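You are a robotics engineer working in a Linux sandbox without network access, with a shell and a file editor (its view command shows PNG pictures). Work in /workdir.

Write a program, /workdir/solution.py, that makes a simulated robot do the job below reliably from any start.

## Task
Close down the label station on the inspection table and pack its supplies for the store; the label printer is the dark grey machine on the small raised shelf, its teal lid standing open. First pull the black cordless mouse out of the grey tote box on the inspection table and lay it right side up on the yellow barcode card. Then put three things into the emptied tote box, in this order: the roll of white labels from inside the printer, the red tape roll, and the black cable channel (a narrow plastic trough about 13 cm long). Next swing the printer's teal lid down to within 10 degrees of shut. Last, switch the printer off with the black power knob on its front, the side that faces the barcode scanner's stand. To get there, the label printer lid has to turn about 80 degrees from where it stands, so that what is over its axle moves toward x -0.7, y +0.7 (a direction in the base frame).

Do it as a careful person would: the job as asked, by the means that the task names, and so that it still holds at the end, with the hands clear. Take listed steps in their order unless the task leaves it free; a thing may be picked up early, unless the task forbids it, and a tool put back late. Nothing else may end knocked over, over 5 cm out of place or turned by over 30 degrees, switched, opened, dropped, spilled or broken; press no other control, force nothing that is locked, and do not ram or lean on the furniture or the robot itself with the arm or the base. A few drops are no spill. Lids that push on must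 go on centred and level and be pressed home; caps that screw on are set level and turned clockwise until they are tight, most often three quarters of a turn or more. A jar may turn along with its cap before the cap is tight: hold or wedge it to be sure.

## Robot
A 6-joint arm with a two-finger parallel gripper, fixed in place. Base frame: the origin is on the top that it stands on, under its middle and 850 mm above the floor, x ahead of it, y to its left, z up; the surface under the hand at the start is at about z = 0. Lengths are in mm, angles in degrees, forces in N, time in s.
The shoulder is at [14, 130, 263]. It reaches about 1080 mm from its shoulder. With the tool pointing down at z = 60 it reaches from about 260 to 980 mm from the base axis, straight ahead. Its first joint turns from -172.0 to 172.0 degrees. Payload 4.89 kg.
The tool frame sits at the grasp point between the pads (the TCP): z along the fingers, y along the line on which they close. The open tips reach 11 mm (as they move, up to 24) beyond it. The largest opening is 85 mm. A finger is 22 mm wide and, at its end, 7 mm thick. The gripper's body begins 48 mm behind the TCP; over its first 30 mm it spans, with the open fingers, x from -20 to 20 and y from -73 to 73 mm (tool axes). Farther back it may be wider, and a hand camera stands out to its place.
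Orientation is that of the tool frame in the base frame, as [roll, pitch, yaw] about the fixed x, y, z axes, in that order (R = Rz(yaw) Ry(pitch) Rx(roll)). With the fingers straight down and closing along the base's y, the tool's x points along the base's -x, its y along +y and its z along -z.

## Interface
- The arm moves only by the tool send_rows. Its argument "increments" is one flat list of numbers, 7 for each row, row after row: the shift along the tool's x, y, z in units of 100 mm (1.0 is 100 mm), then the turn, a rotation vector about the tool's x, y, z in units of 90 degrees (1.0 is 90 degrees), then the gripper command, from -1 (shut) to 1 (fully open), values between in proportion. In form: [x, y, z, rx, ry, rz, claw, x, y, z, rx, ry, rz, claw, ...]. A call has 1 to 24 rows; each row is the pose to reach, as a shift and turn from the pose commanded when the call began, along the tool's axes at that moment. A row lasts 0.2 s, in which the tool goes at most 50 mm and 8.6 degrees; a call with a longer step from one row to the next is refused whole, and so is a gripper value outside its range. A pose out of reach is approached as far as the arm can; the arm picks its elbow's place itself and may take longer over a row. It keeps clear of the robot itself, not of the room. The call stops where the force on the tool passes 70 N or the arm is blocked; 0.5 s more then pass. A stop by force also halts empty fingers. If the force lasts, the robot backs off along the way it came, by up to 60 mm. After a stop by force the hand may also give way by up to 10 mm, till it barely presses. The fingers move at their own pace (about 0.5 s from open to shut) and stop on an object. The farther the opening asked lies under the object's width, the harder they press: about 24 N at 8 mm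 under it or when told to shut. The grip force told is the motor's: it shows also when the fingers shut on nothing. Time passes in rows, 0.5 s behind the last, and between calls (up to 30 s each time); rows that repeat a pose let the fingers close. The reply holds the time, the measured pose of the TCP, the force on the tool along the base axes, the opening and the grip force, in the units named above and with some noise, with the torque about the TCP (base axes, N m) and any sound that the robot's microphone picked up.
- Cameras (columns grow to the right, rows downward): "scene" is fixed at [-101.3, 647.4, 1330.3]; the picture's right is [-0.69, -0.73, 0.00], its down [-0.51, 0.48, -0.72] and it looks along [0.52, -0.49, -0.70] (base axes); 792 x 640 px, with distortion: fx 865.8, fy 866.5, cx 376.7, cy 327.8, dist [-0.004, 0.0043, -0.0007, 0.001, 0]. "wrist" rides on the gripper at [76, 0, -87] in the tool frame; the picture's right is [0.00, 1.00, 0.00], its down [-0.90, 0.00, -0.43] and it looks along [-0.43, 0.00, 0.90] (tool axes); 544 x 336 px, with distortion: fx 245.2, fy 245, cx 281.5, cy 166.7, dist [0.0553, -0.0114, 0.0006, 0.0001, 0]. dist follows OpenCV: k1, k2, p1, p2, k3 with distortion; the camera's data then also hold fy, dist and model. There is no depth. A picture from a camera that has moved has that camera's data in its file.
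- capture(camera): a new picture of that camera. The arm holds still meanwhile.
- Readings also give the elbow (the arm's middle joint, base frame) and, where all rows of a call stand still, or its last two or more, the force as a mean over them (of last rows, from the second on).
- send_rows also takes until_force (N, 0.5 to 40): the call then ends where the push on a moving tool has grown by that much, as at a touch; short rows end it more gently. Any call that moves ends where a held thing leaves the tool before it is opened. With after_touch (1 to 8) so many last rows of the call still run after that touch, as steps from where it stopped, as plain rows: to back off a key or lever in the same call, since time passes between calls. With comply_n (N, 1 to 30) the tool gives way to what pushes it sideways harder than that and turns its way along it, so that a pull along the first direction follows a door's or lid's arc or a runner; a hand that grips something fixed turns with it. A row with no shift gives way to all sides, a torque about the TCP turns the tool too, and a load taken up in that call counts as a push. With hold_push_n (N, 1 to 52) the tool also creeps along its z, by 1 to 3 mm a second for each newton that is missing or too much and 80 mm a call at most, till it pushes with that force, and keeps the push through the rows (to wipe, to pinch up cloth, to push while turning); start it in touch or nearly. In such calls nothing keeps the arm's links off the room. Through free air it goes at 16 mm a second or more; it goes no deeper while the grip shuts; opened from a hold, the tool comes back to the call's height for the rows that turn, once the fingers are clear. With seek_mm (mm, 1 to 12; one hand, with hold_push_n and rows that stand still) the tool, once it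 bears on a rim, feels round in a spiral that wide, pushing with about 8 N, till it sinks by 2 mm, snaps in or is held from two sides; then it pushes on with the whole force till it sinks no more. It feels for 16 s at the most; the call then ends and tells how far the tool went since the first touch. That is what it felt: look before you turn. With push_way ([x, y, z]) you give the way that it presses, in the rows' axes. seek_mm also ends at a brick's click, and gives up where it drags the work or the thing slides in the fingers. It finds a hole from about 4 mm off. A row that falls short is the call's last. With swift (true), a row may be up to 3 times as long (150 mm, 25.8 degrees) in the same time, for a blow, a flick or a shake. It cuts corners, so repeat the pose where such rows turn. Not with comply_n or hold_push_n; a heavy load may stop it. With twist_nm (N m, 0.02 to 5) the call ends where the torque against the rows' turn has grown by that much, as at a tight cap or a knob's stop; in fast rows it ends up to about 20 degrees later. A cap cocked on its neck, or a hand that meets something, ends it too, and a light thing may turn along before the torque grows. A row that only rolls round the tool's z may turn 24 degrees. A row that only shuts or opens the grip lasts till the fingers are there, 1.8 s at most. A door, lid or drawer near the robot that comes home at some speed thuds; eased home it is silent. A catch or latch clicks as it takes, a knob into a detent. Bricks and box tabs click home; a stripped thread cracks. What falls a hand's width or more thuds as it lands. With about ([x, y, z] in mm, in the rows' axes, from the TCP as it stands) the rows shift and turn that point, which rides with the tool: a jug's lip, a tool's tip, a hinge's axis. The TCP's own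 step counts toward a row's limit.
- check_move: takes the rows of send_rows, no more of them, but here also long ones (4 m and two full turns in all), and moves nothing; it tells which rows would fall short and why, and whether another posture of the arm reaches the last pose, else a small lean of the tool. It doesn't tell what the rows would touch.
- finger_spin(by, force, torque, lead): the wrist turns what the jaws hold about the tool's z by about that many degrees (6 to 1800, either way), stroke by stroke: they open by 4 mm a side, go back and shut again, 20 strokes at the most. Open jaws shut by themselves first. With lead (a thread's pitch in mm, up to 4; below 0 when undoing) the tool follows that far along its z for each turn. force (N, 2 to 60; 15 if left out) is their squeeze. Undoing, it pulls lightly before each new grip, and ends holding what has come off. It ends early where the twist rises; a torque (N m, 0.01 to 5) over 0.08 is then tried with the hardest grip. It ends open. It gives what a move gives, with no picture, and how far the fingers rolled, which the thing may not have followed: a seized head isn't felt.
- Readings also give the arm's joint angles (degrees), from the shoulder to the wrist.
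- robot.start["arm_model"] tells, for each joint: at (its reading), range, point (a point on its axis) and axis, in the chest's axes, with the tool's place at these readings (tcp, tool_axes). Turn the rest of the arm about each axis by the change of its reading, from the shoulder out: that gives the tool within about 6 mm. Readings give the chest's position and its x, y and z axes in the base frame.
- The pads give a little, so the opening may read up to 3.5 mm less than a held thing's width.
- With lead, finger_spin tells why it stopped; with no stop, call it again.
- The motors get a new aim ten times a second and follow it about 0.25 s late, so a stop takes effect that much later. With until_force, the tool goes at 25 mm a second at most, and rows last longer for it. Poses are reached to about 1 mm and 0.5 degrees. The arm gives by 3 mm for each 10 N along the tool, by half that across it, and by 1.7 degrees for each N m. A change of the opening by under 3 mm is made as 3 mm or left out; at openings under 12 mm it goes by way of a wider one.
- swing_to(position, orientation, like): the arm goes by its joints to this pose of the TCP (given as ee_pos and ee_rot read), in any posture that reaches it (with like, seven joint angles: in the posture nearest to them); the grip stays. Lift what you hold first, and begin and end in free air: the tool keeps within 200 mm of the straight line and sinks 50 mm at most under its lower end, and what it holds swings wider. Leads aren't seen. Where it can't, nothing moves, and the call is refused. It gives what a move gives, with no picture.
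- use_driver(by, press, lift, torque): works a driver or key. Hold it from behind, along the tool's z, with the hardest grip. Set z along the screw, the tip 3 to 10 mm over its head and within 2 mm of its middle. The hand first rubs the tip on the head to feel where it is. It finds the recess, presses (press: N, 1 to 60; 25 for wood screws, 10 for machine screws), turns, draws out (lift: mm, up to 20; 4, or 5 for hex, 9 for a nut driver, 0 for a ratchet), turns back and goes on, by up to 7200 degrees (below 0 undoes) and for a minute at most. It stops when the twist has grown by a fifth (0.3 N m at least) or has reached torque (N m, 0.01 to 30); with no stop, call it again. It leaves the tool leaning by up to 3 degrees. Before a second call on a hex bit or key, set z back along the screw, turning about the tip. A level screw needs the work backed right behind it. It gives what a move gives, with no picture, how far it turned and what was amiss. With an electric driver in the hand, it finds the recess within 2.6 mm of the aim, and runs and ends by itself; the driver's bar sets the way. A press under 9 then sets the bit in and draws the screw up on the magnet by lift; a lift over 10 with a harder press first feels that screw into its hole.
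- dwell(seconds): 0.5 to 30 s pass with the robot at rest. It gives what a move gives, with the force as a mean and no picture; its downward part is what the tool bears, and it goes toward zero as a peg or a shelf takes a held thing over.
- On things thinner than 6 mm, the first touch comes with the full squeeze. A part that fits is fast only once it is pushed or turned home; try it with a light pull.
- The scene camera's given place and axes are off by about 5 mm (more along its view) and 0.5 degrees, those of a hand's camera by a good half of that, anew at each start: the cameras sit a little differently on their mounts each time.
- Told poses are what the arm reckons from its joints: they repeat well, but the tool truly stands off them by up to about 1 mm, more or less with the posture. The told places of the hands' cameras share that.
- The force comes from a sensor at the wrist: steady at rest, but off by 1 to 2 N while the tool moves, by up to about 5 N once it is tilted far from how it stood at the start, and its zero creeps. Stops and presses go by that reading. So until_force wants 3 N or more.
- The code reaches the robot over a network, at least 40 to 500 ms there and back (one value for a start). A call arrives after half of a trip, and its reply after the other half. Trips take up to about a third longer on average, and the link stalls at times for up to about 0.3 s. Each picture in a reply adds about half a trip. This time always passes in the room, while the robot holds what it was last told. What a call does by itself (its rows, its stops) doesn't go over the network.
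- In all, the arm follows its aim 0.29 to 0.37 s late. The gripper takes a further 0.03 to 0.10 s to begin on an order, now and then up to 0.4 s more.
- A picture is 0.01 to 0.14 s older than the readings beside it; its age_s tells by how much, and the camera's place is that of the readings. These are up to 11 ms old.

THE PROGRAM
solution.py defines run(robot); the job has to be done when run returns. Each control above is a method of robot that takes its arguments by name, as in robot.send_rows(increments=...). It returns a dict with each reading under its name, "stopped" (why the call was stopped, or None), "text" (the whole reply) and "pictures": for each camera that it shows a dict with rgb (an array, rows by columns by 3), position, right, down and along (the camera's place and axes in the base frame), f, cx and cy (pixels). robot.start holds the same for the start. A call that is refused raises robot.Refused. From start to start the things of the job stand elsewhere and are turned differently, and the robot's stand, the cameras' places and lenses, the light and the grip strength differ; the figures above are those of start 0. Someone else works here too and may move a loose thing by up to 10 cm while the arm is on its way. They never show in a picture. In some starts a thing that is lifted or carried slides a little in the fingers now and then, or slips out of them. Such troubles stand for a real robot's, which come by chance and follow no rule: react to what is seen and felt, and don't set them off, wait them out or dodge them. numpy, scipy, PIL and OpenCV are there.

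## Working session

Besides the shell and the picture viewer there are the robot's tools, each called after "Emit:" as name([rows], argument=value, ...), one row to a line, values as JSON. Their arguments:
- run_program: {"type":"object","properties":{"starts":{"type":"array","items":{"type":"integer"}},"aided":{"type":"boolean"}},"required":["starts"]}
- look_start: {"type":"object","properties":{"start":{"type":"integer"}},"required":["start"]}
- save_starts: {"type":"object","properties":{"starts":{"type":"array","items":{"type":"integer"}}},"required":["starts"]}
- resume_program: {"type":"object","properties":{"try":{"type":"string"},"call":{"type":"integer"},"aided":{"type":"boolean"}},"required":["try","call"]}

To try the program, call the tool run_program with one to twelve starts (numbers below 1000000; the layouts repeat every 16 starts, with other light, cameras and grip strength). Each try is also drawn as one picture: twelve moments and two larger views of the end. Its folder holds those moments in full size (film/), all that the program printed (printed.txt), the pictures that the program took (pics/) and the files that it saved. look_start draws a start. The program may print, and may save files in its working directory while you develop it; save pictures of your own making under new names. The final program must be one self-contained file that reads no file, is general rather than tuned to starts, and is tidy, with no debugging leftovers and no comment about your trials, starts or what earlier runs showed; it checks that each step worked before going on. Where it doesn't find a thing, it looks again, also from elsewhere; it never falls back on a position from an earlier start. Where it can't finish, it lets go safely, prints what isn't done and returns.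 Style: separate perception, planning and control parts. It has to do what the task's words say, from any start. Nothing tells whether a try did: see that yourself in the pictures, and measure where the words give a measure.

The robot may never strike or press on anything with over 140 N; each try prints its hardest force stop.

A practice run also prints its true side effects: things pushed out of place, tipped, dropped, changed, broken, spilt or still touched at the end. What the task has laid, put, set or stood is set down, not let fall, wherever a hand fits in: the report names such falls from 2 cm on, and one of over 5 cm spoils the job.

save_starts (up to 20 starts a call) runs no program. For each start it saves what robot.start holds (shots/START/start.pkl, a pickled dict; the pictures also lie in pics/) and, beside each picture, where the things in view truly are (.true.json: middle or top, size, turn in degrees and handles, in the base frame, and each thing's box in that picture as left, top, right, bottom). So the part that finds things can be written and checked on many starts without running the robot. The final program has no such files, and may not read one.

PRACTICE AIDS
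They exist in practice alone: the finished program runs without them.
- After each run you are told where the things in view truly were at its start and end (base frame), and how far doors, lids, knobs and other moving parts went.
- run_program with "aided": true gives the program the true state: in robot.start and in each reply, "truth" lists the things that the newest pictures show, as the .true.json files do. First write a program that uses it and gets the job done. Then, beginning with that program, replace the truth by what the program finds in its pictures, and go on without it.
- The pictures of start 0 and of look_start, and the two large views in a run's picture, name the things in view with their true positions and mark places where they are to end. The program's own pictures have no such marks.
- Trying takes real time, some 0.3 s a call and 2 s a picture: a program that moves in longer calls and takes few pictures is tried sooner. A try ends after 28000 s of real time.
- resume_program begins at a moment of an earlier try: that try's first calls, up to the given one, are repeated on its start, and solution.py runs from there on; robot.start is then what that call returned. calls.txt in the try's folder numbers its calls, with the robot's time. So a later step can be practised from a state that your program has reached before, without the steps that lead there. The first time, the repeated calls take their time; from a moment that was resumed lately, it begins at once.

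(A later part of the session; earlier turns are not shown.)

```bash
cd /workdir; ls; ls parts tools runs; wc -l parts/[a-z]_*.py; cat tools/build.sh
```

```text
parts
pics
runs
shots
solution.py
start0
tools
view
parts:
a_geom.py
b_see.py
b_z.py
c_kin.py
d_plan.py
e_arm.py
ex1.py
ex2.py
ex3.py
exlib2.py
explore_lib.py
f_task.py

runs:
002_start2
003_start1
004_start0
005_start16
005_start22
005_start27
005_start29
006_start32

tools:
build.sh
dev.py
devlog.py
dry.py
fake.py
kin.py
lib.py
mont.py
pics.py
   93 parts/a_geom.py
  257 parts/b_see.py
  122 parts/b_z.py
  244 parts/c_kin.py
  221 parts/d_plan.py
   87 parts/e_arm.py
  505 parts/f_task.py
 1529 total
#!/bin/bash
cd /workdir; cat parts/[a-z]_*.py > solution.py; [ "$1" = final ] || cat tools/devlog.py >> solution.py; python -m py_compile solution.py && rm -rf __pycache__; wc -l solution.py
```

```bash
cd /workdir; cat parts/a_geom.py parts/b_see.py
```

```text
from collections import namedtuple
from itertools import islice

import cv2
import numpy as np
from scipy import ndimage, spatial
from scipy.spatial.transform import Rotation

# ======================================================================================
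# Geometry (lengths in mm, angles in degrees, poses as 4 x 4 matrices in the base frame)
# ======================================================================================

EX, EY, EZ = np.eye(3)


def unit(v):
    v = np.asarray(v, float)
    return v / np.linalg.norm(v, axis=-1, keepdims=True)


def turn(axis, degrees):
    return Rotation.from_rotvec(unit(axis) * np.radians(degrees)).as_matrix()


def pose(position, rotation=np.eye(3)):
    t = np.eye(4)
    t[:3, :3], t[:3, 3] = rotation, position
    return t


def upright(position, yaw):
    return pose(position, turn(EZ, yaw))


def yaw_of(t):
    return np.degrees(np.arctan2(t[1, 0], t[0, 0]))


def place(t, points):
    return np.asarray(points, float) @ t[:3, :3].T + t[:3, 3]


def inverse(t):
    return pose(-t[:3, :3].T @ t[:3, 3], t[:3, :3].T)


def shifted(t, offset):
    return pose(t[:3, 3] + offset, t[:3, :3])


def backed(t, distance):
    """The tool pose drawn back along its own fingers."""
    return shifted(t, -distance * t[:3, 2])


def swung(point, axis, degrees):
    """The motion that turns things about a line."""
    r = turn(axis, degrees)
    return pose(point - r @ point, r)


def tool_pose(position, pointing, closing):
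    z = unit(pointing)
    y = unit(closing - z * np.dot(closing, z))
    return pose(position, np.column_stack([np.cross(y, z), y, z]))


def separation(a, b):
    """Distance and angle between two poses."""
    cosine = (np.trace(a[:3, :3].T @ b[:3, :3]) - 1) / 2
    return np.linalg.norm(a[:3, 3] - b[:3, 3]), np.degrees(np.arccos(np.clip(cosine, -1, 1)))


def partway(a, b, share):
    vector = Rotation.from_matrix(a[:3, :3].T @ b[:3, :3]).as_rotvec()
    return pose(a[:3, 3] + share * (b[:3, 3] - a[:3, 3]), a[:3, :3] @ Rotation.from_rotvec(share * vector).as_matrix())


def line(a, b, step=20.0, step_turn=5.0):
    """Poses on the straight way from a (left out) to b."""
    distance, angle = separation(a, b)
    n = max(1, int(np.ceil(max(distance / step, angle / step_turn))))
    return [partway(a, b, k / n) for k in range(1, n + 1)]


def polyline(poses, step=20.0, step_turn=5.0):
    return [t for a, b in zip(poses, poses[1:]) for t in line(a, b, step, step_turn)]


def wrap(angle, period=360.0):
    return (angle + period / 2) % period - period / 2


# ======================================================================================
# Perception: pictures, edge models, and fitting the one to the other
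# ======================================================================================

class Camera:
    """A lens at a place: where points fall in its picture, and which of them the robot or a block hides."""

    COARSE = 4

    def __init__(self, data, where, robot_balls):
        self.pose = where
        self.focal, self.centre = np.array([data["f"], data.get("fy", data["f"])]), np.array([data["cx"], data["cy"]])
        self.dist = np.array(data.get("dist", np.zeros(5)), float)
        self.size = np.array(data["rgb"].shape[1::-1])
        columns, rows = np.meshgrid(*[np.arange(0, n + self.COARSE, self.COARSE) for n in self.size])
        self.grid = self.rays(np.stack([columns, rows], axis=-1))
        self.depth = self.robot_depth = self._ball_depth(robot_balls)

    @staticmethod
    def told_pose(data):
        axes = np.column_stack([data["right"], data["down"], data["along"]])
        return pose(data["position"], Rotation.from_matrix(axes).as_matrix())

    @property
    def eye(self):
        return self.pose[:3, 3]

    def rays(self, pixels):
        flat = ((np.asarray(pixels, float) - self.centre) / self.focal).reshape(-1, 1, 2)
        flat = cv2.undistortPoints(flat, np.eye(3), self.dist)[:, 0]
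        return unit(np.c_[flat, np.ones(len(flat))] @ self.pose[:3, :3].T).reshape(np.shape(pixels)[:-1] + (3,))

    def project(self, points):
        local = (points - self.eye) @ self.pose[:3, :3]
        x, y = (np.clip(local[..., k] / np.maximum(local[..., 2], 1e-3), -1.8, 1.8) for k in (0, 1))
        k1, k2, p1, p2, k3 = self.dist
        r2 = x * x + y * y
        gain = 1 + r2 * (k1 + r2 * (k2 + r2 * k3))
        bent = [x * gain + 2 * p1 * x * y + p2 * (r2 + 2 * x * x), y * gain + 2 * p2 * x * y + p1 * (r2 + 2 * y * y)]
        return np.stack(bent, axis=-1) * self.focal + self.centre

    def shows(self, points):
        pixels = self.project(points)
        inside = np.all((pixels > 3) & (pixels < self.size - 4), axis=-1)
        cells = np.rint(np.clip(pixels, 0, self.size - 1) / self.COARSE).astype(int)
        return inside & (np.linalg.norm(points - self.eye, axis=-1) < self.depth[cells[..., 1], cells[..., 0]] + 8)

    def screened(self, blocks):
        """From now on, whatever lies behind these blocks counts as hidden."""
        self.depth = np.minimum(self.robot_depth, distance_to_blocks(self.eye, self.grid, blocks))
        return self

    def _ball_depth(self, balls):
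        depth = np.full(self.grid.shape[:2], np.inf)
        for centre, radius in zip(balls[:, :3] - self.eye, balls[:, 3] + 2):
            if np.linalg.norm(centre) > radius + 15:
                along = self.grid @ centre
                met = (along > 0) & (centre @ centre - along ** 2 < radius ** 2)
                depth[met] = np.minimum(depth[met], along[met] - radius)
        return depth


class Picture(Camera):
    """A camera with the colour maps of its picture, balanced on the white table."""

    def __init__(self, data, where, robot_balls):
        super().__init__(data, where, robot_balls)
        rgb = cv2.GaussianBlur(data["rgb"].astype(np.float32), (0, 0), 0.7)
        level = rgb.mean(axis=2)
        r, g, b = np.moveaxis(rgb / np.median(rgb[level >= np.percentile(level, 80)], axis=0), 2, 0)
        self.maps = {"light": np.minimum((r + g + b) / 3, 1.3),
                     "red": np.clip(1.8 * (r - np.maximum(g, b)) / (r + 0.15), 0, 1),
                     "yellow": np.clip(1.8 * (np.minimum(r, g) - b) / (g + 0.2), 0, 1),
                     "teal": np.clip(4.0 * (np.minimum(g, b) - r) / (g + 0.05), 0, 1)}

    def sample(self, colour, points):
        pixels = self.project(points)
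        return ndimage.map_coordinates(self.maps[colour], [pixels[..., 1], pixels[..., 0]], order=1, mode="nearest")


def distance_to_blocks(origin, rays, blocks):
    """How far rays from one point run until they meet a block."""
    least = np.full(rays.shape[:-1], np.inf)
    for frame, half, rounding in blocks:
        start, way = place(inverse(frame), origin), rays @ frame[:3, :3] + 1e-9
        a, b = (-half - rounding - start) / way, (half + rounding - start) / way
        near, far = np.minimum(a, b).max(axis=-1), np.maximum(a, b).min(axis=-1)
        least = np.where((near < far) & (near > 0), np.minimum(least, near), least)
    return least


def rectangle(length, width, chamfer=0.0):
    x, y, c = length / 2, width / 2, chamfer
    corners = [(x, c - y), (x, y - c), (x - c, y), (c - x, y), (-x, y - c), (-x, c - y), (c - x, -y), (x - c, -y)]
    return np.array(corners if chamfer else corners[::2], float)


def circle(radius, corners=16):
    angles = 2 * np.pi * np.arange(corners) / corners
    return radius * np.column_stack([np.cos(angles), np.sin(angles)])


class Edges:
    """Points on the edges of a model, each with the normals of the two faces that meet there.

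    A point of a mark is seen while its first face is; any other only where it lies on the silhouette.
    Its sign is 1 where the inside is higher in the colour map than the outside, and -1 where it is lower.
    """

    def __init__(self, rows):
        self.rows = np.array(rows, float)
        self.point, self.first, self.second = self.rows[:, 0:3], self.rows[:, 3:6], self.rows[:, 6:9]
        self.is_mark, self.sign = self.rows[:, 9] > 0, self.rows[:, 10]

    def __add__(self, other):
        return Edges(np.vstack([self.rows, other.rows]))

    def moved(self, t):
        turned = [normal @ t[:3, :3].T for normal in (self.first, self.second)]
        return Edges(np.column_stack([place(t, self.point), *turned, self.rows[:, 9:]]))

    def thinned(self, count):
        return Edges(self.rows[np.unique(np.linspace(0, len(self.rows) - 1, count).astype(int))])

    @staticmethod
    def _round(corners, step):
        for a, b in zip(corners, np.roll(corners, -1, axis=0)):
            n = max(1, round(np.linalg.norm(b - a) / step))
            for s in (np.arange(n) + 0.5) / n:
                yield a + s * (b - a), np.cross(unit([*(b - a), 0]), EZ)

    @classmethod
    def mark(cls, corners, height, sign, step=5.0):
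        return cls([[*p, height, *EZ, *out, 1, sign] for p, out in cls._round(corners, step)])

    @classmethod
    def inner_wall(cls, corners, height, sign, step):
        return cls([[*p, height, *-out, *EZ, 1, sign] for p, out in cls._round(corners, step)])

    @classmethod
    def prism(cls, corners, low, high, sign, step=6.0, foot=1.0):
        """The edges of an upright prism, whose lower face may be smaller by the factor foot."""
        rows = [[*p * scale, z, *face, *out, 0, sign] for z, face, scale in ((low, -EZ, foot), (high, EZ, 1))
                for p, out in cls._round(corners, step)]
        sides = np.array([out for _, out in cls._round(corners, np.inf)])
        heights = np.arange(low + step, high - step / 2, step)
        return cls(rows + [[*p * np.interp(z, (low, high), (foot, 1)), z, *a, *b, 0, sign] for z in heights
                           for p, a, b in zip(corners, np.roll(sides, 1, axis=0), sides)])

    def seen_from(self, eye, poses):
        """For each pose: the points, the way across each edge to its higher side, and which points are edges."""
        rotations = poses[:, :3, :3].transpose(0, 2, 1)
        points = self.point @ rotations + poses[:, None, :3, 3]
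        view = unit((eye - poses[:, None, :3, 3]) @ poses[:, :3, :3] - self.point)
        a, b = np.sum(view * self.first, axis=-1), np.sum(view * self.second, axis=-1)
        outward = unit((a[..., None] * self.second - b[..., None] * self.first) * np.sign(a)[..., None] + 1e-9)
        return points, -self.sign[:, None] * outward @ rotations, np.where(self.is_mark, a > 0.2, a * b < 0)


def step_strength(colour, high, low):
    return np.clip((high - low) / (high + (0.08 if colour == "light" else 0.3)) / 0.45, -1, 1)


def all_round(values, across, counted):
    """A mean over the edge points in which the side of the model that agrees least weighs half."""
    sides = (unit(across[..., :2] + 1e-9) @ circle(1, 8).T > 0.8) & counted[..., None]
    counts = sides.sum(axis=-2)
    means = np.sum(values[..., None] * sides, axis=-2) / np.maximum(counts, 1)
    mean = np.sum(values * counted, axis=-1) / np.maximum(counted.sum(axis=-1), 1)
    return (mean + np.minimum(np.where(counts >= 2, means, 1).min(axis=-1), mean)) / 2


def contrast(picture, edges, colour, poses, reach):
    """For each pose: how well the picture shows the model's edges, from 0 to 1, with a leeway of reach."""
    scores = []
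    for batch in np.array_split(poses, 1 + len(poses) // 1000):
        points, across, active = edges.seen_from(picture.eye, batch)
        shown = active & picture.shows(points)
        strength = np.zeros(shown.shape)
        sides = (picture.sample(colour, points[shown] + s * across[shown]) for s in (reach, -reach))
        strength[shown] = step_strength(colour, *sides)
        share = shown.sum(axis=1) / np.maximum(active.sum(axis=1), 1)
        scores.append(all_round(strength, across, shown) * np.minimum(share / 0.8, 1))
    return np.concatenate(scores)


Matches = namedtuple("Matches", "point across offset strength pixel share")


def match_edges(picture, edges, colour, where, reach):
    """Looks across each visible edge of a model, up to reach mm, for the step in the picture that belongs to it."""
    points, across, active = (v[0] for v in edges.seen_from(picture.eye, where[None]))
    shown = active & picture.shows(points)
    points, across = points[shown], across[shown]
    pixel = np.linalg.norm(points - picture.eye, axis=1) / picture.focal[0]
    spacing = np.maximum(pixel / 2, reach / 16)
    offsets = np.arange(-24, 25) * spacing[:, None]
    profile = picture.sample(colour, points[:, None] + offsets[..., None] * across[:, None])
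    slope = np.gradient(profile, axis=1)
    limit = np.maximum(reach, 2.5 * pixel)[:, None]
    k = 4 + np.argmax((slope * np.maximum(1 - (offsets / limit) ** 2 / 2, 0) * (np.abs(offsets) <= limit))[:, 4:-4], axis=1)
    n = np.arange(len(k))
    before, peak, after = slope[n, k - 1], slope[n, k], slope[n, k + 1]
    between = np.clip((after - before) / np.maximum(2 * (2 * peak - before - after), 1e-6), -0.5, 0.5)
    strength = np.maximum(step_strength(colour, profile[n, k + 4], profile[n, k - 4]), 0)
    return Matches(points, across, offsets[n, k] + between * spacing, strength, pixel, shown.sum() / max(active.sum(), 1))


def support(matches):
    """How far the picture bears out a model's visible edges, from 0 to 1."""
    if len(matches.point) < 8:
        return 0.0
    leeway = 1.3 + 1.2 * matches.pixel + 0.008 * np.linalg.norm(np.ptp(matches.point, axis=0))
    good = np.minimum(2.5 * matches.strength, 1) * (np.abs(matches.offset) < leeway)
    return float(all_round(good, matches.across, np.ones(len(good), bool)))


def adjust(pictures, models, poses, reaches=(10, 6, 3, 2), mount_spread=None):
    """Slides and turns models (edges, colour) until they lie on their edges in all the pictures.

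    With mount_spread (mm, degrees), the camera's place on its mount is fitted too, and the pictures are
    corrected by it. Returns the poses and that correction.
    """
    poses, mount = list(poses), np.eye(4)
    count = 3 * len(models)
    spread = np.r_[np.tile([300, 300, 2], len(models)), [1e-6] * 6]
    if mount_spread:
        spread[count:] = np.repeat([mount_spread[0], np.radians(mount_spread[1])], 3)
    total = np.zeros(count + 6)
    for reach in reaches:
        slopes, offsets, weights, pixels = [], [], [], []
        for k, (edges, colour) in enumerate(models):
            for picture in pictures:
                m = match_edges(picture, edges, colour, poses[k], reach)
                slope = np.zeros((len(m.point), count + 6))
                slope[:, 3 * k:3 * k + 3] = np.c_[m.across[:, :2], np.cross(m.point - poses[k][:3, 3], m.across)[:, 2]]
                slope[:, count:] = -np.c_[m.across @ picture.pose[:3, :3],
                                          np.cross(m.point - picture.eye, m.across) @ picture.pose[:3, :3]]
                for collected, values in zip((slopes, offsets, weights, pixels), (slope, m.offset, m.strength, m.pixel)):
                    collected.append(values)
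        slopes, offsets, weights, pixels = (np.concatenate(v) for v in (slopes, offsets, weights, pixels))
        step = np.zeros(count + 6)
        for _ in range(6):
            w = weights / pixels ** 2 / (1 + ((offsets - slopes @ step) / np.maximum(pixels, reach / 4)) ** 2)
            step = np.linalg.solve((slopes.T * w) @ slopes + np.diag(spread ** -2.0),
                                   (slopes.T * w) @ offsets - total / spread ** 2)
        total += step
        for k, (x, y, angle) in enumerate(step[:count].reshape(-1, 3)):
            poses[k] = shifted(swung(poses[k][:3, 3], EZ, np.degrees(angle)) @ poses[k], (x, y, 0))
        if mount_spread:
            change = pose(step[count:count + 3], Rotation.from_rotvec(step[count + 3:]).as_matrix())
            mount = mount @ change
            for picture in pictures:
                picture.pose = picture.pose @ change
    return poses, mount
```

```bash
cd /workdir; cat parts/b_z.py parts/c_kin.py
```

```text
# How a thing looks in one way of resting, with the origin under its middle and x along its length: its edges, the
# colour map they show in, the band of that map which fills a square of side core over it, and its symmetry.
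Look = namedtuple("Look", "edges colour band core fill height period sure", defaults=(0.75,))
Sighting = namedtuple("Sighting", "pose look quality share")

ON_SIDE = pose((0, 0, 0), np.column_stack([EX, EZ, -EY]))
FRONT = pose((0, 0, 0), np.column_stack([-EY, EZ, -EX]))

TOTE_OPEN = Look(Edges.prism(rectangle(301, 201), 0, 95.5, -1, 14, foot=0.925) + Edges.inner_wall(rectangle(277, 177), 98.5, -1, 14),
                 "light", (0.08, 0.8), 150, 0.7, 100, 180, 0.5)
CARD_FLAT = Look(Edges.mark(rectangle(99.6, 64.6), 1, 1), "yellow", (0.4, 2), 60, 0.25, 1, 180, 0.65)
MOUSE_FLAT = Look(Edges.prism(rectangle(109.2, 59.2, 9), 6, 18, -1), "light", (-1, 0.42), 48, 0.8, 34, 180)
TAPE_FLAT = Look(Edges.prism(circle(33.7), 1, 19, 1) + Edges.mark(circle(20.7), 19, -1), "red", (0.4, 2), 66, 0.35, 19, 0)
CHANNEL_FLAT = Look(Edges.prism(rectangle(129, 25.3), 2, 16, -1), "light", (-1, 0.35), 18, 0.7, 24, 180)
ROLL_LYING = Look(Edges.prism(circle(38), -27, 27, 1).moved(shifted(ON_SIDE, 38.5 * EZ)), "light", (0.6, 2), 40, 0.8, 77, 180, 0.6)

# The printer's frame lies on the table under the roll's cradle, x from its front to its back.
PANEL = (Edges.mark(rectangle(47.7, 47.8) + (70, 244), 150.1, 1) + Edges.mark(rectangle(91, 24.8) + (-30.2, 330.3), 153.2, 1)
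         + Edges.prism(circle(17.9, 12) + (-50.2, 255.2), 150, 154.4, 1, 10)).moved(FRONT)
HOOD = Edges.prism(rectangle(151, 276) + (75.5, 0), -105, 0, 1, 12)
LAMP, KNOB, HINGE = np.array([-154, 50, 255]), np.array([-163, -70, 240]), np.array([78, 0, 395])
CRADLE = pose((0, 0, 285.5))
KNOB_ON, KNOB_OFF, LID_OPEN = 45, -45, 85


def lid_frame(angle):
    """In the printer's frame: x along the lid from its hinge, z out of its top."""
    return pose(HINGE, turn(EY, angle) @ turn(EZ, 180))


def knob_pointer(angle):
    return turn(EX, angle) @ EZ


def best_apart(poses, scores, count, apart):
    """The best poses that lie some way from each other."""
    chosen = []
    for k in np.argsort(-scores)[:400]:
        if len(chosen) < count and all(np.linalg.norm(poses[k, :3, 3] - t[:3, 3]) > apart for t in chosen):
            chosen.append(poses[k])
    return chosen


def sighting(picture, look, guess, reaches=(10, 6, 3, 2)):
    (fitted,), _ = adjust([picture], [(look.edges, look.colour)], [guess], reaches)
    matches = match_edges(picture, look.edges, look.colour, fitted, 4 if look.core < 100 else 6)
    return Sighting(fitted, look, support(matches), matches.share)


def is_sure(s, picture):
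    return s.quality >= s.look.sure and s.share > 0.65 and np.linalg.norm(s.pose[:3, 3] - picture.eye) < 560


def search(picture, look, middle, half):
    """Sightings of a thing that rests within a level rectangle, the likeliest first."""
    step = 6.0 if look.core < 100 else 9.0
    xs, ys = np.meshgrid(*[np.arange(-h, h + 1, step) for h in half])
    spots = place(middle, np.stack([xs, ys, 0 * xs], axis=-1))
    probes = spots + 0.6 * look.height * EZ
    shown, value = picture.shows(probes), picture.sample(look.colour, probes)
    filled, seen = (ndimage.uniform_filter(mask.astype(float), round(look.core / step), mode="constant")
                    for mask in (shown & (value > look.band[0]) & (value < look.band[1]), shown))
    seeds = spots[filled > look.fill * np.maximum(seen, 0.5)]
    if not len(seeds):
        return []
    yaws = yaw_of(middle) + np.arange(0, max(look.period, 1), 10 if look.core < 100 else 5)
    poses = np.repeat([upright((0, 0, 0), yaw) for yaw in yaws], len(seeds), axis=0)
    poses[:, :3, 3] = np.tile(seeds, (len(yaws), 1))
    scores = contrast(picture, look.edges.thinned(80), look.colour, poses, 1.1 * step)
    found = [sighting(picture, look, t) for t in best_apart(poses, scores, 5, 20)]
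    return sorted(found, key=lambda s: -s.quality * min(1, s.share / 0.7))


def find_printer(picture):
    """The pose of the printer's frame, from its lit lamp and the marks round it, and how sure that is."""
    glow = (picture.maps["red"] > 0.12) & (picture.maps["light"] > 0.55)
    labels, count = ndimage.label(ndimage.binary_opening(glow, iterations=2))
    poses = []
    for row, column in ndimage.center_of_mass(glow, labels, range(1, count + 1)):
        ray = picture.rays([column, row])
        if ray[2] < -0.1:
            lamp = picture.eye + ray * (LAMP[2] - picture.eye[2]) / ray[2]
            poses += [upright(lamp, yaw) @ pose(-LAMP) for yaw in np.degrees(np.arctan2(ray[1], ray[0])) + range(-66, 67, 3)]
    if not poses:
        return None, 0.0
    poses = np.array(poses)
    guess = poses[np.argmax(contrast(picture, PANEL, "light", poses, 7))]
    (fitted,), _ = adjust([picture], [(PANEL, "light")], [guess])
    return fitted, contrast(picture, PANEL, "light", fitted[None], 6)[0]


def find_lid_angle(picture, printer):
    """How far the lid stands open, and how sure that is."""
    angles = np.arange(-2, 100)
    scores = contrast(picture, HOOD, "teal", np.array([printer @ lid_frame(a) for a in angles]), 5)
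    return angles[np.argmax(ndimage.uniform_filter1d(scores, 3))], scores.max()


def find_knob_angle(picture, printer):
    """Where the white dot on the knob points, and how sure that is."""
    angles = np.arange(KNOB_OFF - 15, KNOB_ON + 16, 3)
    dots = np.array([KNOB + 7.5 * knob_pointer(a) - 14 * EX for a in angles])
    rings = dots[:, None] + place(FRONT, np.c_[circle(4, 8), np.zeros(8)])
    dot, ring = (picture.sample("light", place(printer, points)) for points in (dots, rings))
    scores = dot - np.sort(ring, axis=1)[:, -2]
    return angles[np.argmax(scores)], scores.max()


def lamp_is_lit(picture, printer):
    """None where the lamp isn't in view."""
    points = place(printer, LAMP + place(FRONT, np.c_[circle(8, 8), np.zeros(8)]))
    return bool(np.median(picture.sample("light", points)) > 0.55) if picture.shows(points).all() else None


def find_clutter(picture, middle, half=150, step=3.0):
    """Points of the table round middle that dark or red things lie on."""
    xs, ys = np.meshgrid(*[np.arange(c - half, c + half, step) for c in middle[:2]])
    points = np.stack([xs, ys, np.full_like(xs, 8)], axis=-1)
    taken = picture.shows(points) & ((picture.sample("light", points) < 0.42) | (picture.sample("red", points) > 0.6))
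    return points[::2, ::2][ndimage.binary_opening(taken, np.ones((3, 3)))[::2, ::2]]


# ======================================================================================
# Planning: the arm's kinematics and shape, the room, and free paths
# ======================================================================================

class Kinematics:
    """Closed-form model of the six-joint arm, measured from the robot's own description."""

    def __init__(self, start):
        model = start["arm_model"]
        joints = [0, 1, 3, 4, 5, 6]
        chest = np.array(start["chest position"])
        points = np.array(model["point"])[joints] + chest
        self.limits = np.array(model["range"])[joints] + [4, -4]
        self.limits[2, 0] = 14
        self.origin = points[0]
        self.upper_side = np.linalg.norm(points[1] - points[0])
        side = (points[1] - points[0]) / self.upper_side
        self.fore_side, self.wrist_side = (points[[2, 4]] - points[0]) @ side
        flat = points - np.outer((points - points[0]) @ side, side)
        self.upper, self.fore = np.linalg.norm(np.diff(flat[1:4], axis=0), axis=1)
        along, tcp = -np.array(model["axis"][5]), np.array(model["tcp"]) + chest
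        self.offset = (tcp - points[4]) @ along
        self.hand = np.linalg.norm(tcp - points[4] - self.offset * along)

    def links(self, q):
        """For rows of joint angles: side axis, elbow, wrist, wrist axis, tool rotation and TCP."""
        q = np.radians(np.atleast_2d(q)).T[..., None]
        out = np.cos(q[0]) * EX + np.sin(q[0]) * EY
        side = np.cross(EZ, out)
        elbow = self.origin + self.upper * (np.sin(q[1]) * out + np.cos(q[1]) * EZ)
        wrist = elbow + self.fore * (np.sin(q[1] + q[2]) * out + np.cos(q[1] + q[2]) * EZ)
        pitch = q[1] + q[2] - q[3]
        axis = np.cos(pitch) * out - np.sin(pitch) * EZ
        z = -np.sin(q[4]) * (np.sin(pitch) * out + np.cos(pitch) * EZ) + np.cos(q[4]) * side
        x = -np.cos(q[5]) * axis - np.sin(q[5]) * np.cross(z, axis)
        tcp = wrist + self.wrist_side * side + self.offset * axis + self.hand * z
        return side, elbow, wrist, axis, np.stack([x, np.cross(z, x), z], axis=-1), tcp

    def forward(self, q):
        *_, rotations, tcps = self.links(q)
        return [pose(p, r) for p, r in zip(tcps, rotations)]

    def solve(self, poses):
        """Joint angles for poses; a row of NaN where one is out of reach or the wrist is near its dead point."""
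        t = np.asarray(poses).reshape(-1, 4, 4)
        x, z = t[:, :3, 0], t[:, :3, 2]
        centre = t[:, :3, 3] - self.hand * z - self.origin
        with np.errstate(invalid="ignore", divide="ignore"):
            q1 = np.arctan2(centre[:, 1], centre[:, 0]) - np.arcsin(self.wrist_side / np.hypot(*centre[:, :2].T))
            out = np.outer(np.cos(q1), EX) + np.outer(np.sin(q1), EY)
            q5 = np.arccos(np.sum(z * np.cross(EZ, out), axis=1))
            pitch = np.arctan2(-np.sum(z * out, axis=1), -z[:, 2])
            axis = np.cos(pitch)[:, None] * out - np.outer(np.sin(pitch), EZ)
            q6 = np.arctan2(-np.sum(x * np.cross(z, axis), axis=1), -np.sum(x * axis, axis=1))
            wrist = centre - self.offset * axis
            r, h = np.sum(wrist * out, axis=1), wrist[:, 2]
            q3 = np.arccos((r * r + h * h - self.upper ** 2 - self.fore ** 2) / (2 * self.upper * self.fore))
            q2 = np.arctan2(r, h) - np.arctan2(self.fore * np.sin(q3), self.upper + self.fore * np.cos(q3))
        q = np.degrees(np.column_stack([q1, q2, q3, q2 + q3 - pitch, q5, q6]))
        q[~self.allowed(q)] = np.nan
        return q

    def allowed(self, q):
        return np.all((q >= self.limits[:, 0]) & (q <= self.limits[:, 1]), axis=1) & (np.abs(q[:, 4] - 90) < 72)

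    def arm_balls(self, q):
        """Centres (postures x balls x 3) and radii of balls that cover the arm's links."""
        side, elbow, wrist, axis, rotation, tcp = self.links(q)
        balls = [(self.origin + s * (elbow - self.origin) + self.upper_side * side, 52)
                 for s in np.linspace(0.15, 0.9, 7)]
        balls += [(elbow + s * side, 68) for s in (10, 70, 130, 160)]
        balls += [(elbow + s * (wrist - elbow) + self.fore_side * side, 46) for s in np.linspace(0.15, 0.9, 8)]
        balls += [(wrist + s * side, 44) for s in (-20, 5, 30, 60, 90)]
        balls += [(wrist + self.wrist_side * side + s * axis, 45) for s in (-22, 5, 35, 65)]
        balls += [(tcp - s * rotation[:, :, 2], 43) for s in (268, 245, 220, 195, 172)]
        return np.stack([b[0] for b in balls], axis=1), np.array([b[1] for b in balls], float)


def tip_reach(gap):
    """How far the finger tips stand beyond the TCP at an opening."""
    return 11 + 13 * np.sqrt(max(0.0, 1 - gap / 85))


def body_balls(gap):
    """Balls (x, y, z, radius in the tool frame) that cover the gripper and its camera, up to the fingers."""
    balls = [(0, 0, -150, 41), (0, 0, -128, 41), (0, 0, -108, 40), (0, 0, -78, 27), (55, 0, -113, 11), (83, 0, -97, 21)]
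    balls += [(-46, y, z, 13) for y in (-10, 10) for z in (-112, -97, -83)]
    half, tip = gap / 2, tip_reach(gap)
    for s in (-1, 1):
        balls += [(0, s * (half + 18), tip - 46, 15), (0, s * (0.7 * half + 31), tip - 66, 16),
                  (0, s * (0.35 * half + 46), -76, 17), (0, s * (0.5 * half + 8), -56, 21)]
    return np.array(balls, float)


def finger_balls(gap):
    half, tip = gap / 2, tip_reach(gap)
    return np.array([(x, s * (half + 3.5), tip - 4, 4.5) for s in (-1, 1) for x in (-7, 0, 7)]
                    + [(x, s * (half + 7), tip - back, 7.5) for s in (-1, 1) for x in (-4, 4) for back in (13, 23, 33)])


def moved_balls(t, balls):
    return np.c_[place(t, balls[:, :3]), balls[:, 3]]


def block(frame, low, high, rounding=0.0):
    """An obstacle: the pose of a box's middle, its half sizes and the radius of its edges."""
    low, high = np.array(low, float), np.array(high, float)
    return frame @ pose((low + high) / 2), (high - low) / 2 - rounding, rounding


def block_distance(points, obstacle):
    frame, half, rounding = obstacle
    d = np.abs((points - frame[:3, 3]) @ frame[:3, :3]) - half
    return np.linalg.norm(np.maximum(d, 0), axis=-1) + np.minimum(d.max(axis=-1), 0) - rounding


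ROBOT_MAST = block(np.eye(4), (-150, -215, 0), (-25, -105, 960))
ROBOT_STAND = block(np.eye(4), (-160, -212, 0), (155, 137, 105))
ROBOT_TRUNK = block(np.eye(4), (-15, -75, 0), (135, 75, 335))


class Planner:
    """Finds postures and paths that keep the arm, the hand and its load clear of a list of blocks."""

    TRAVEL_CLEARANCE = 22.0
    TRAVEL_FLOOR, LANDING_FLOOR = 60.0, 20.0
    NO_POSTURE = -1000.0

    def __init__(self, kinematics, blocks, gap, load=np.zeros((0, 4))):
        self.kin, self.blocks = kinematics, blocks
        self.tips = np.vstack([finger_balls(gap), load])
        self.hand = np.vstack([body_balls(gap), self.tips])

    def clearance(self, q, landing=False):
        """For rows of joint angles: the least distance to anything. Fingers that are landing may near the table."""
        q = np.atleast_2d(q)
        valid = self.kin.allowed(q)
        result = np.full(len(q), self.NO_POSTURE)
        if not valid.any():
            return result
        *_, rotation, tcp = self.kin.links(q[valid])
        arm, arm_radii = self.kin.arm_balls(q[valid])
        centres = np.concatenate([arm, tcp[:, None] + self.hand[:, :3] @ rotation.transpose(0, 2, 1)], axis=1)
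        radii = np.r_[arm_radii, self.hand[:, 3]]
        heights = centres[..., 2] - radii
        least = (heights[:, :-len(self.tips)] - self.LANDING_FLOOR if landing else heights - self.TRAVEL_FLOOR).min(axis=1)
        for obstacle, first in [(b, 0) for b in self.blocks] + [(ROBOT_MAST, 0), (ROBOT_STAND, 7), (ROBOT_TRUNK, 17)]:
            least = np.minimum(least, (block_distance(centres[:, first:], obstacle) - radii[first:]).min(axis=1))
        for links, first in ((slice(0, 7), 19), (slice(11, 19), 36)):
            apart = np.linalg.norm(centres[:, links, None] - centres[:, None, first:], axis=3)
            least = np.minimum(least, (apart - radii[links, None] - radii[first:]).min(axis=(1, 2)) + 10)
        result[valid] = least
        return result

    def path_clearance(self, poses, landing=False):
        """The least clearance along consecutive tool poses."""
        q = self.kin.solve(poses)
        if np.isnan(q).any() or (len(q) > 1 and np.abs(np.diff(q, axis=0)).max() > 45):
            return self.NO_POSTURE
        return self.clearance(q, landing).min()

    @staticmethod
    def between(a, b, step=1.5):
        n = int(np.abs((b - a) * [1, 1, 0.8, 0.5, 0.5, 0.3]).max() / step) + 2
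        return np.linspace(a, b, n)

    def route(self, start, goal):
        """Joint angles along a free way from start to goal, or None."""
        ends = np.array([start, goal])
        slack = np.minimum(self.clearance(ends) - 1, self.TRAVEL_CLEARANCE)
        if slack[1] < -5:
            return None

        def free(a, b):
            q = self.between(a, b)
            away = np.abs((q[:, None] - ends) * [1, 1, 0.8, 0.5, 0.5, 0.3]).max(axis=2)
            needed = np.minimum(slack + 1.5 * np.maximum(away - 3, 0), self.TRAVEL_CLEARANCE).min(axis=1)
            return np.all(self.clearance(q) >= needed)

        corners = self._corners(start, goal, free)
        if corners is None:
            return None
        return np.concatenate([self.between(a, b, 0.5)[1:] for a, b in zip(corners, corners[1:])])

    def _corners(self, start, goal, free):
        if free(start, goal):
            return [start, goal]
        a, b = self.kin.forward([start, goal])
        for back, rise in ((0, 60), (60, 30), (0, 130), (120, 60), (0, 220)):
            qa, qb = self.kin.solve([shifted(backed(t, back), rise * EZ) for t in (a, b)])
            for way in ([start, qa, goal], [start, qb, goal], [start, qa, qb, goal]):
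                if not np.isnan(way).any() and all(free(p, q) for p, q in zip(way, way[1:])):
                    return way
        way = self._search(start, goal, free)
        if way is not None:
            for _ in range(3):
                way = self._shortened([q for p, r in zip(way, way[1:]) for q in (p, (p + r) / 2)] + [goal], free)
        return way

    def _search(self, start, goal, free):
        """Two random trees grow toward each other in joint space."""
        random = np.random.default_rng(0)
        trees = [([start], [-1]), ([goal], [-1])]
        spread = np.array([30, 35, 35, 45, 35, 45])
        low = np.maximum(np.minimum(start, goal) - spread, self.kin.limits[:, 0])
        high = np.minimum(np.maximum(start, goal) + spread, self.kin.limits[:, 1])

        def extend(tree, target, stride):
            nearest = int(np.argmin(np.linalg.norm(np.array(tree[0]) - target, axis=1)))
            step = target - tree[0][nearest]
            new = tree[0][nearest] + step * min(1, stride / max(np.linalg.norm(step), 1e-6))
            if not free(tree[0][nearest], new):
                return False
            tree[0].append(new)
            tree[1].append(nearest)
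            return True

        def branch(tree):
            nodes, k = [], len(tree[0]) - 1
            while k >= 0:
                nodes.append(tree[0][k])
                k = tree[1][k]
            return nodes

        for k in range(2500):
            this, other = trees[k % 2], trees[1 - k % 2]
            if extend(this, random.uniform(low, high), random.uniform(8, 35)):
                if extend(other, this[0][-1], np.inf):
                    return branch(trees[0])[::-1] + branch(trees[1])[1:]
        return None

    @staticmethod
    def _shortened(way, free):
        short, k = [way[0]], 0
        while k < len(way) - 1:
            k = next((j for j in range(len(way) - 1, k + 1, -1) if free(way[k], way[j])), k + 1)
            short.append(way[k])
        return short


def joint_distance(q, reference):
    return np.nan_to_num(np.abs(q - reference) @ [1, 1, 1, 0.5, 0.5, 0.4])
```

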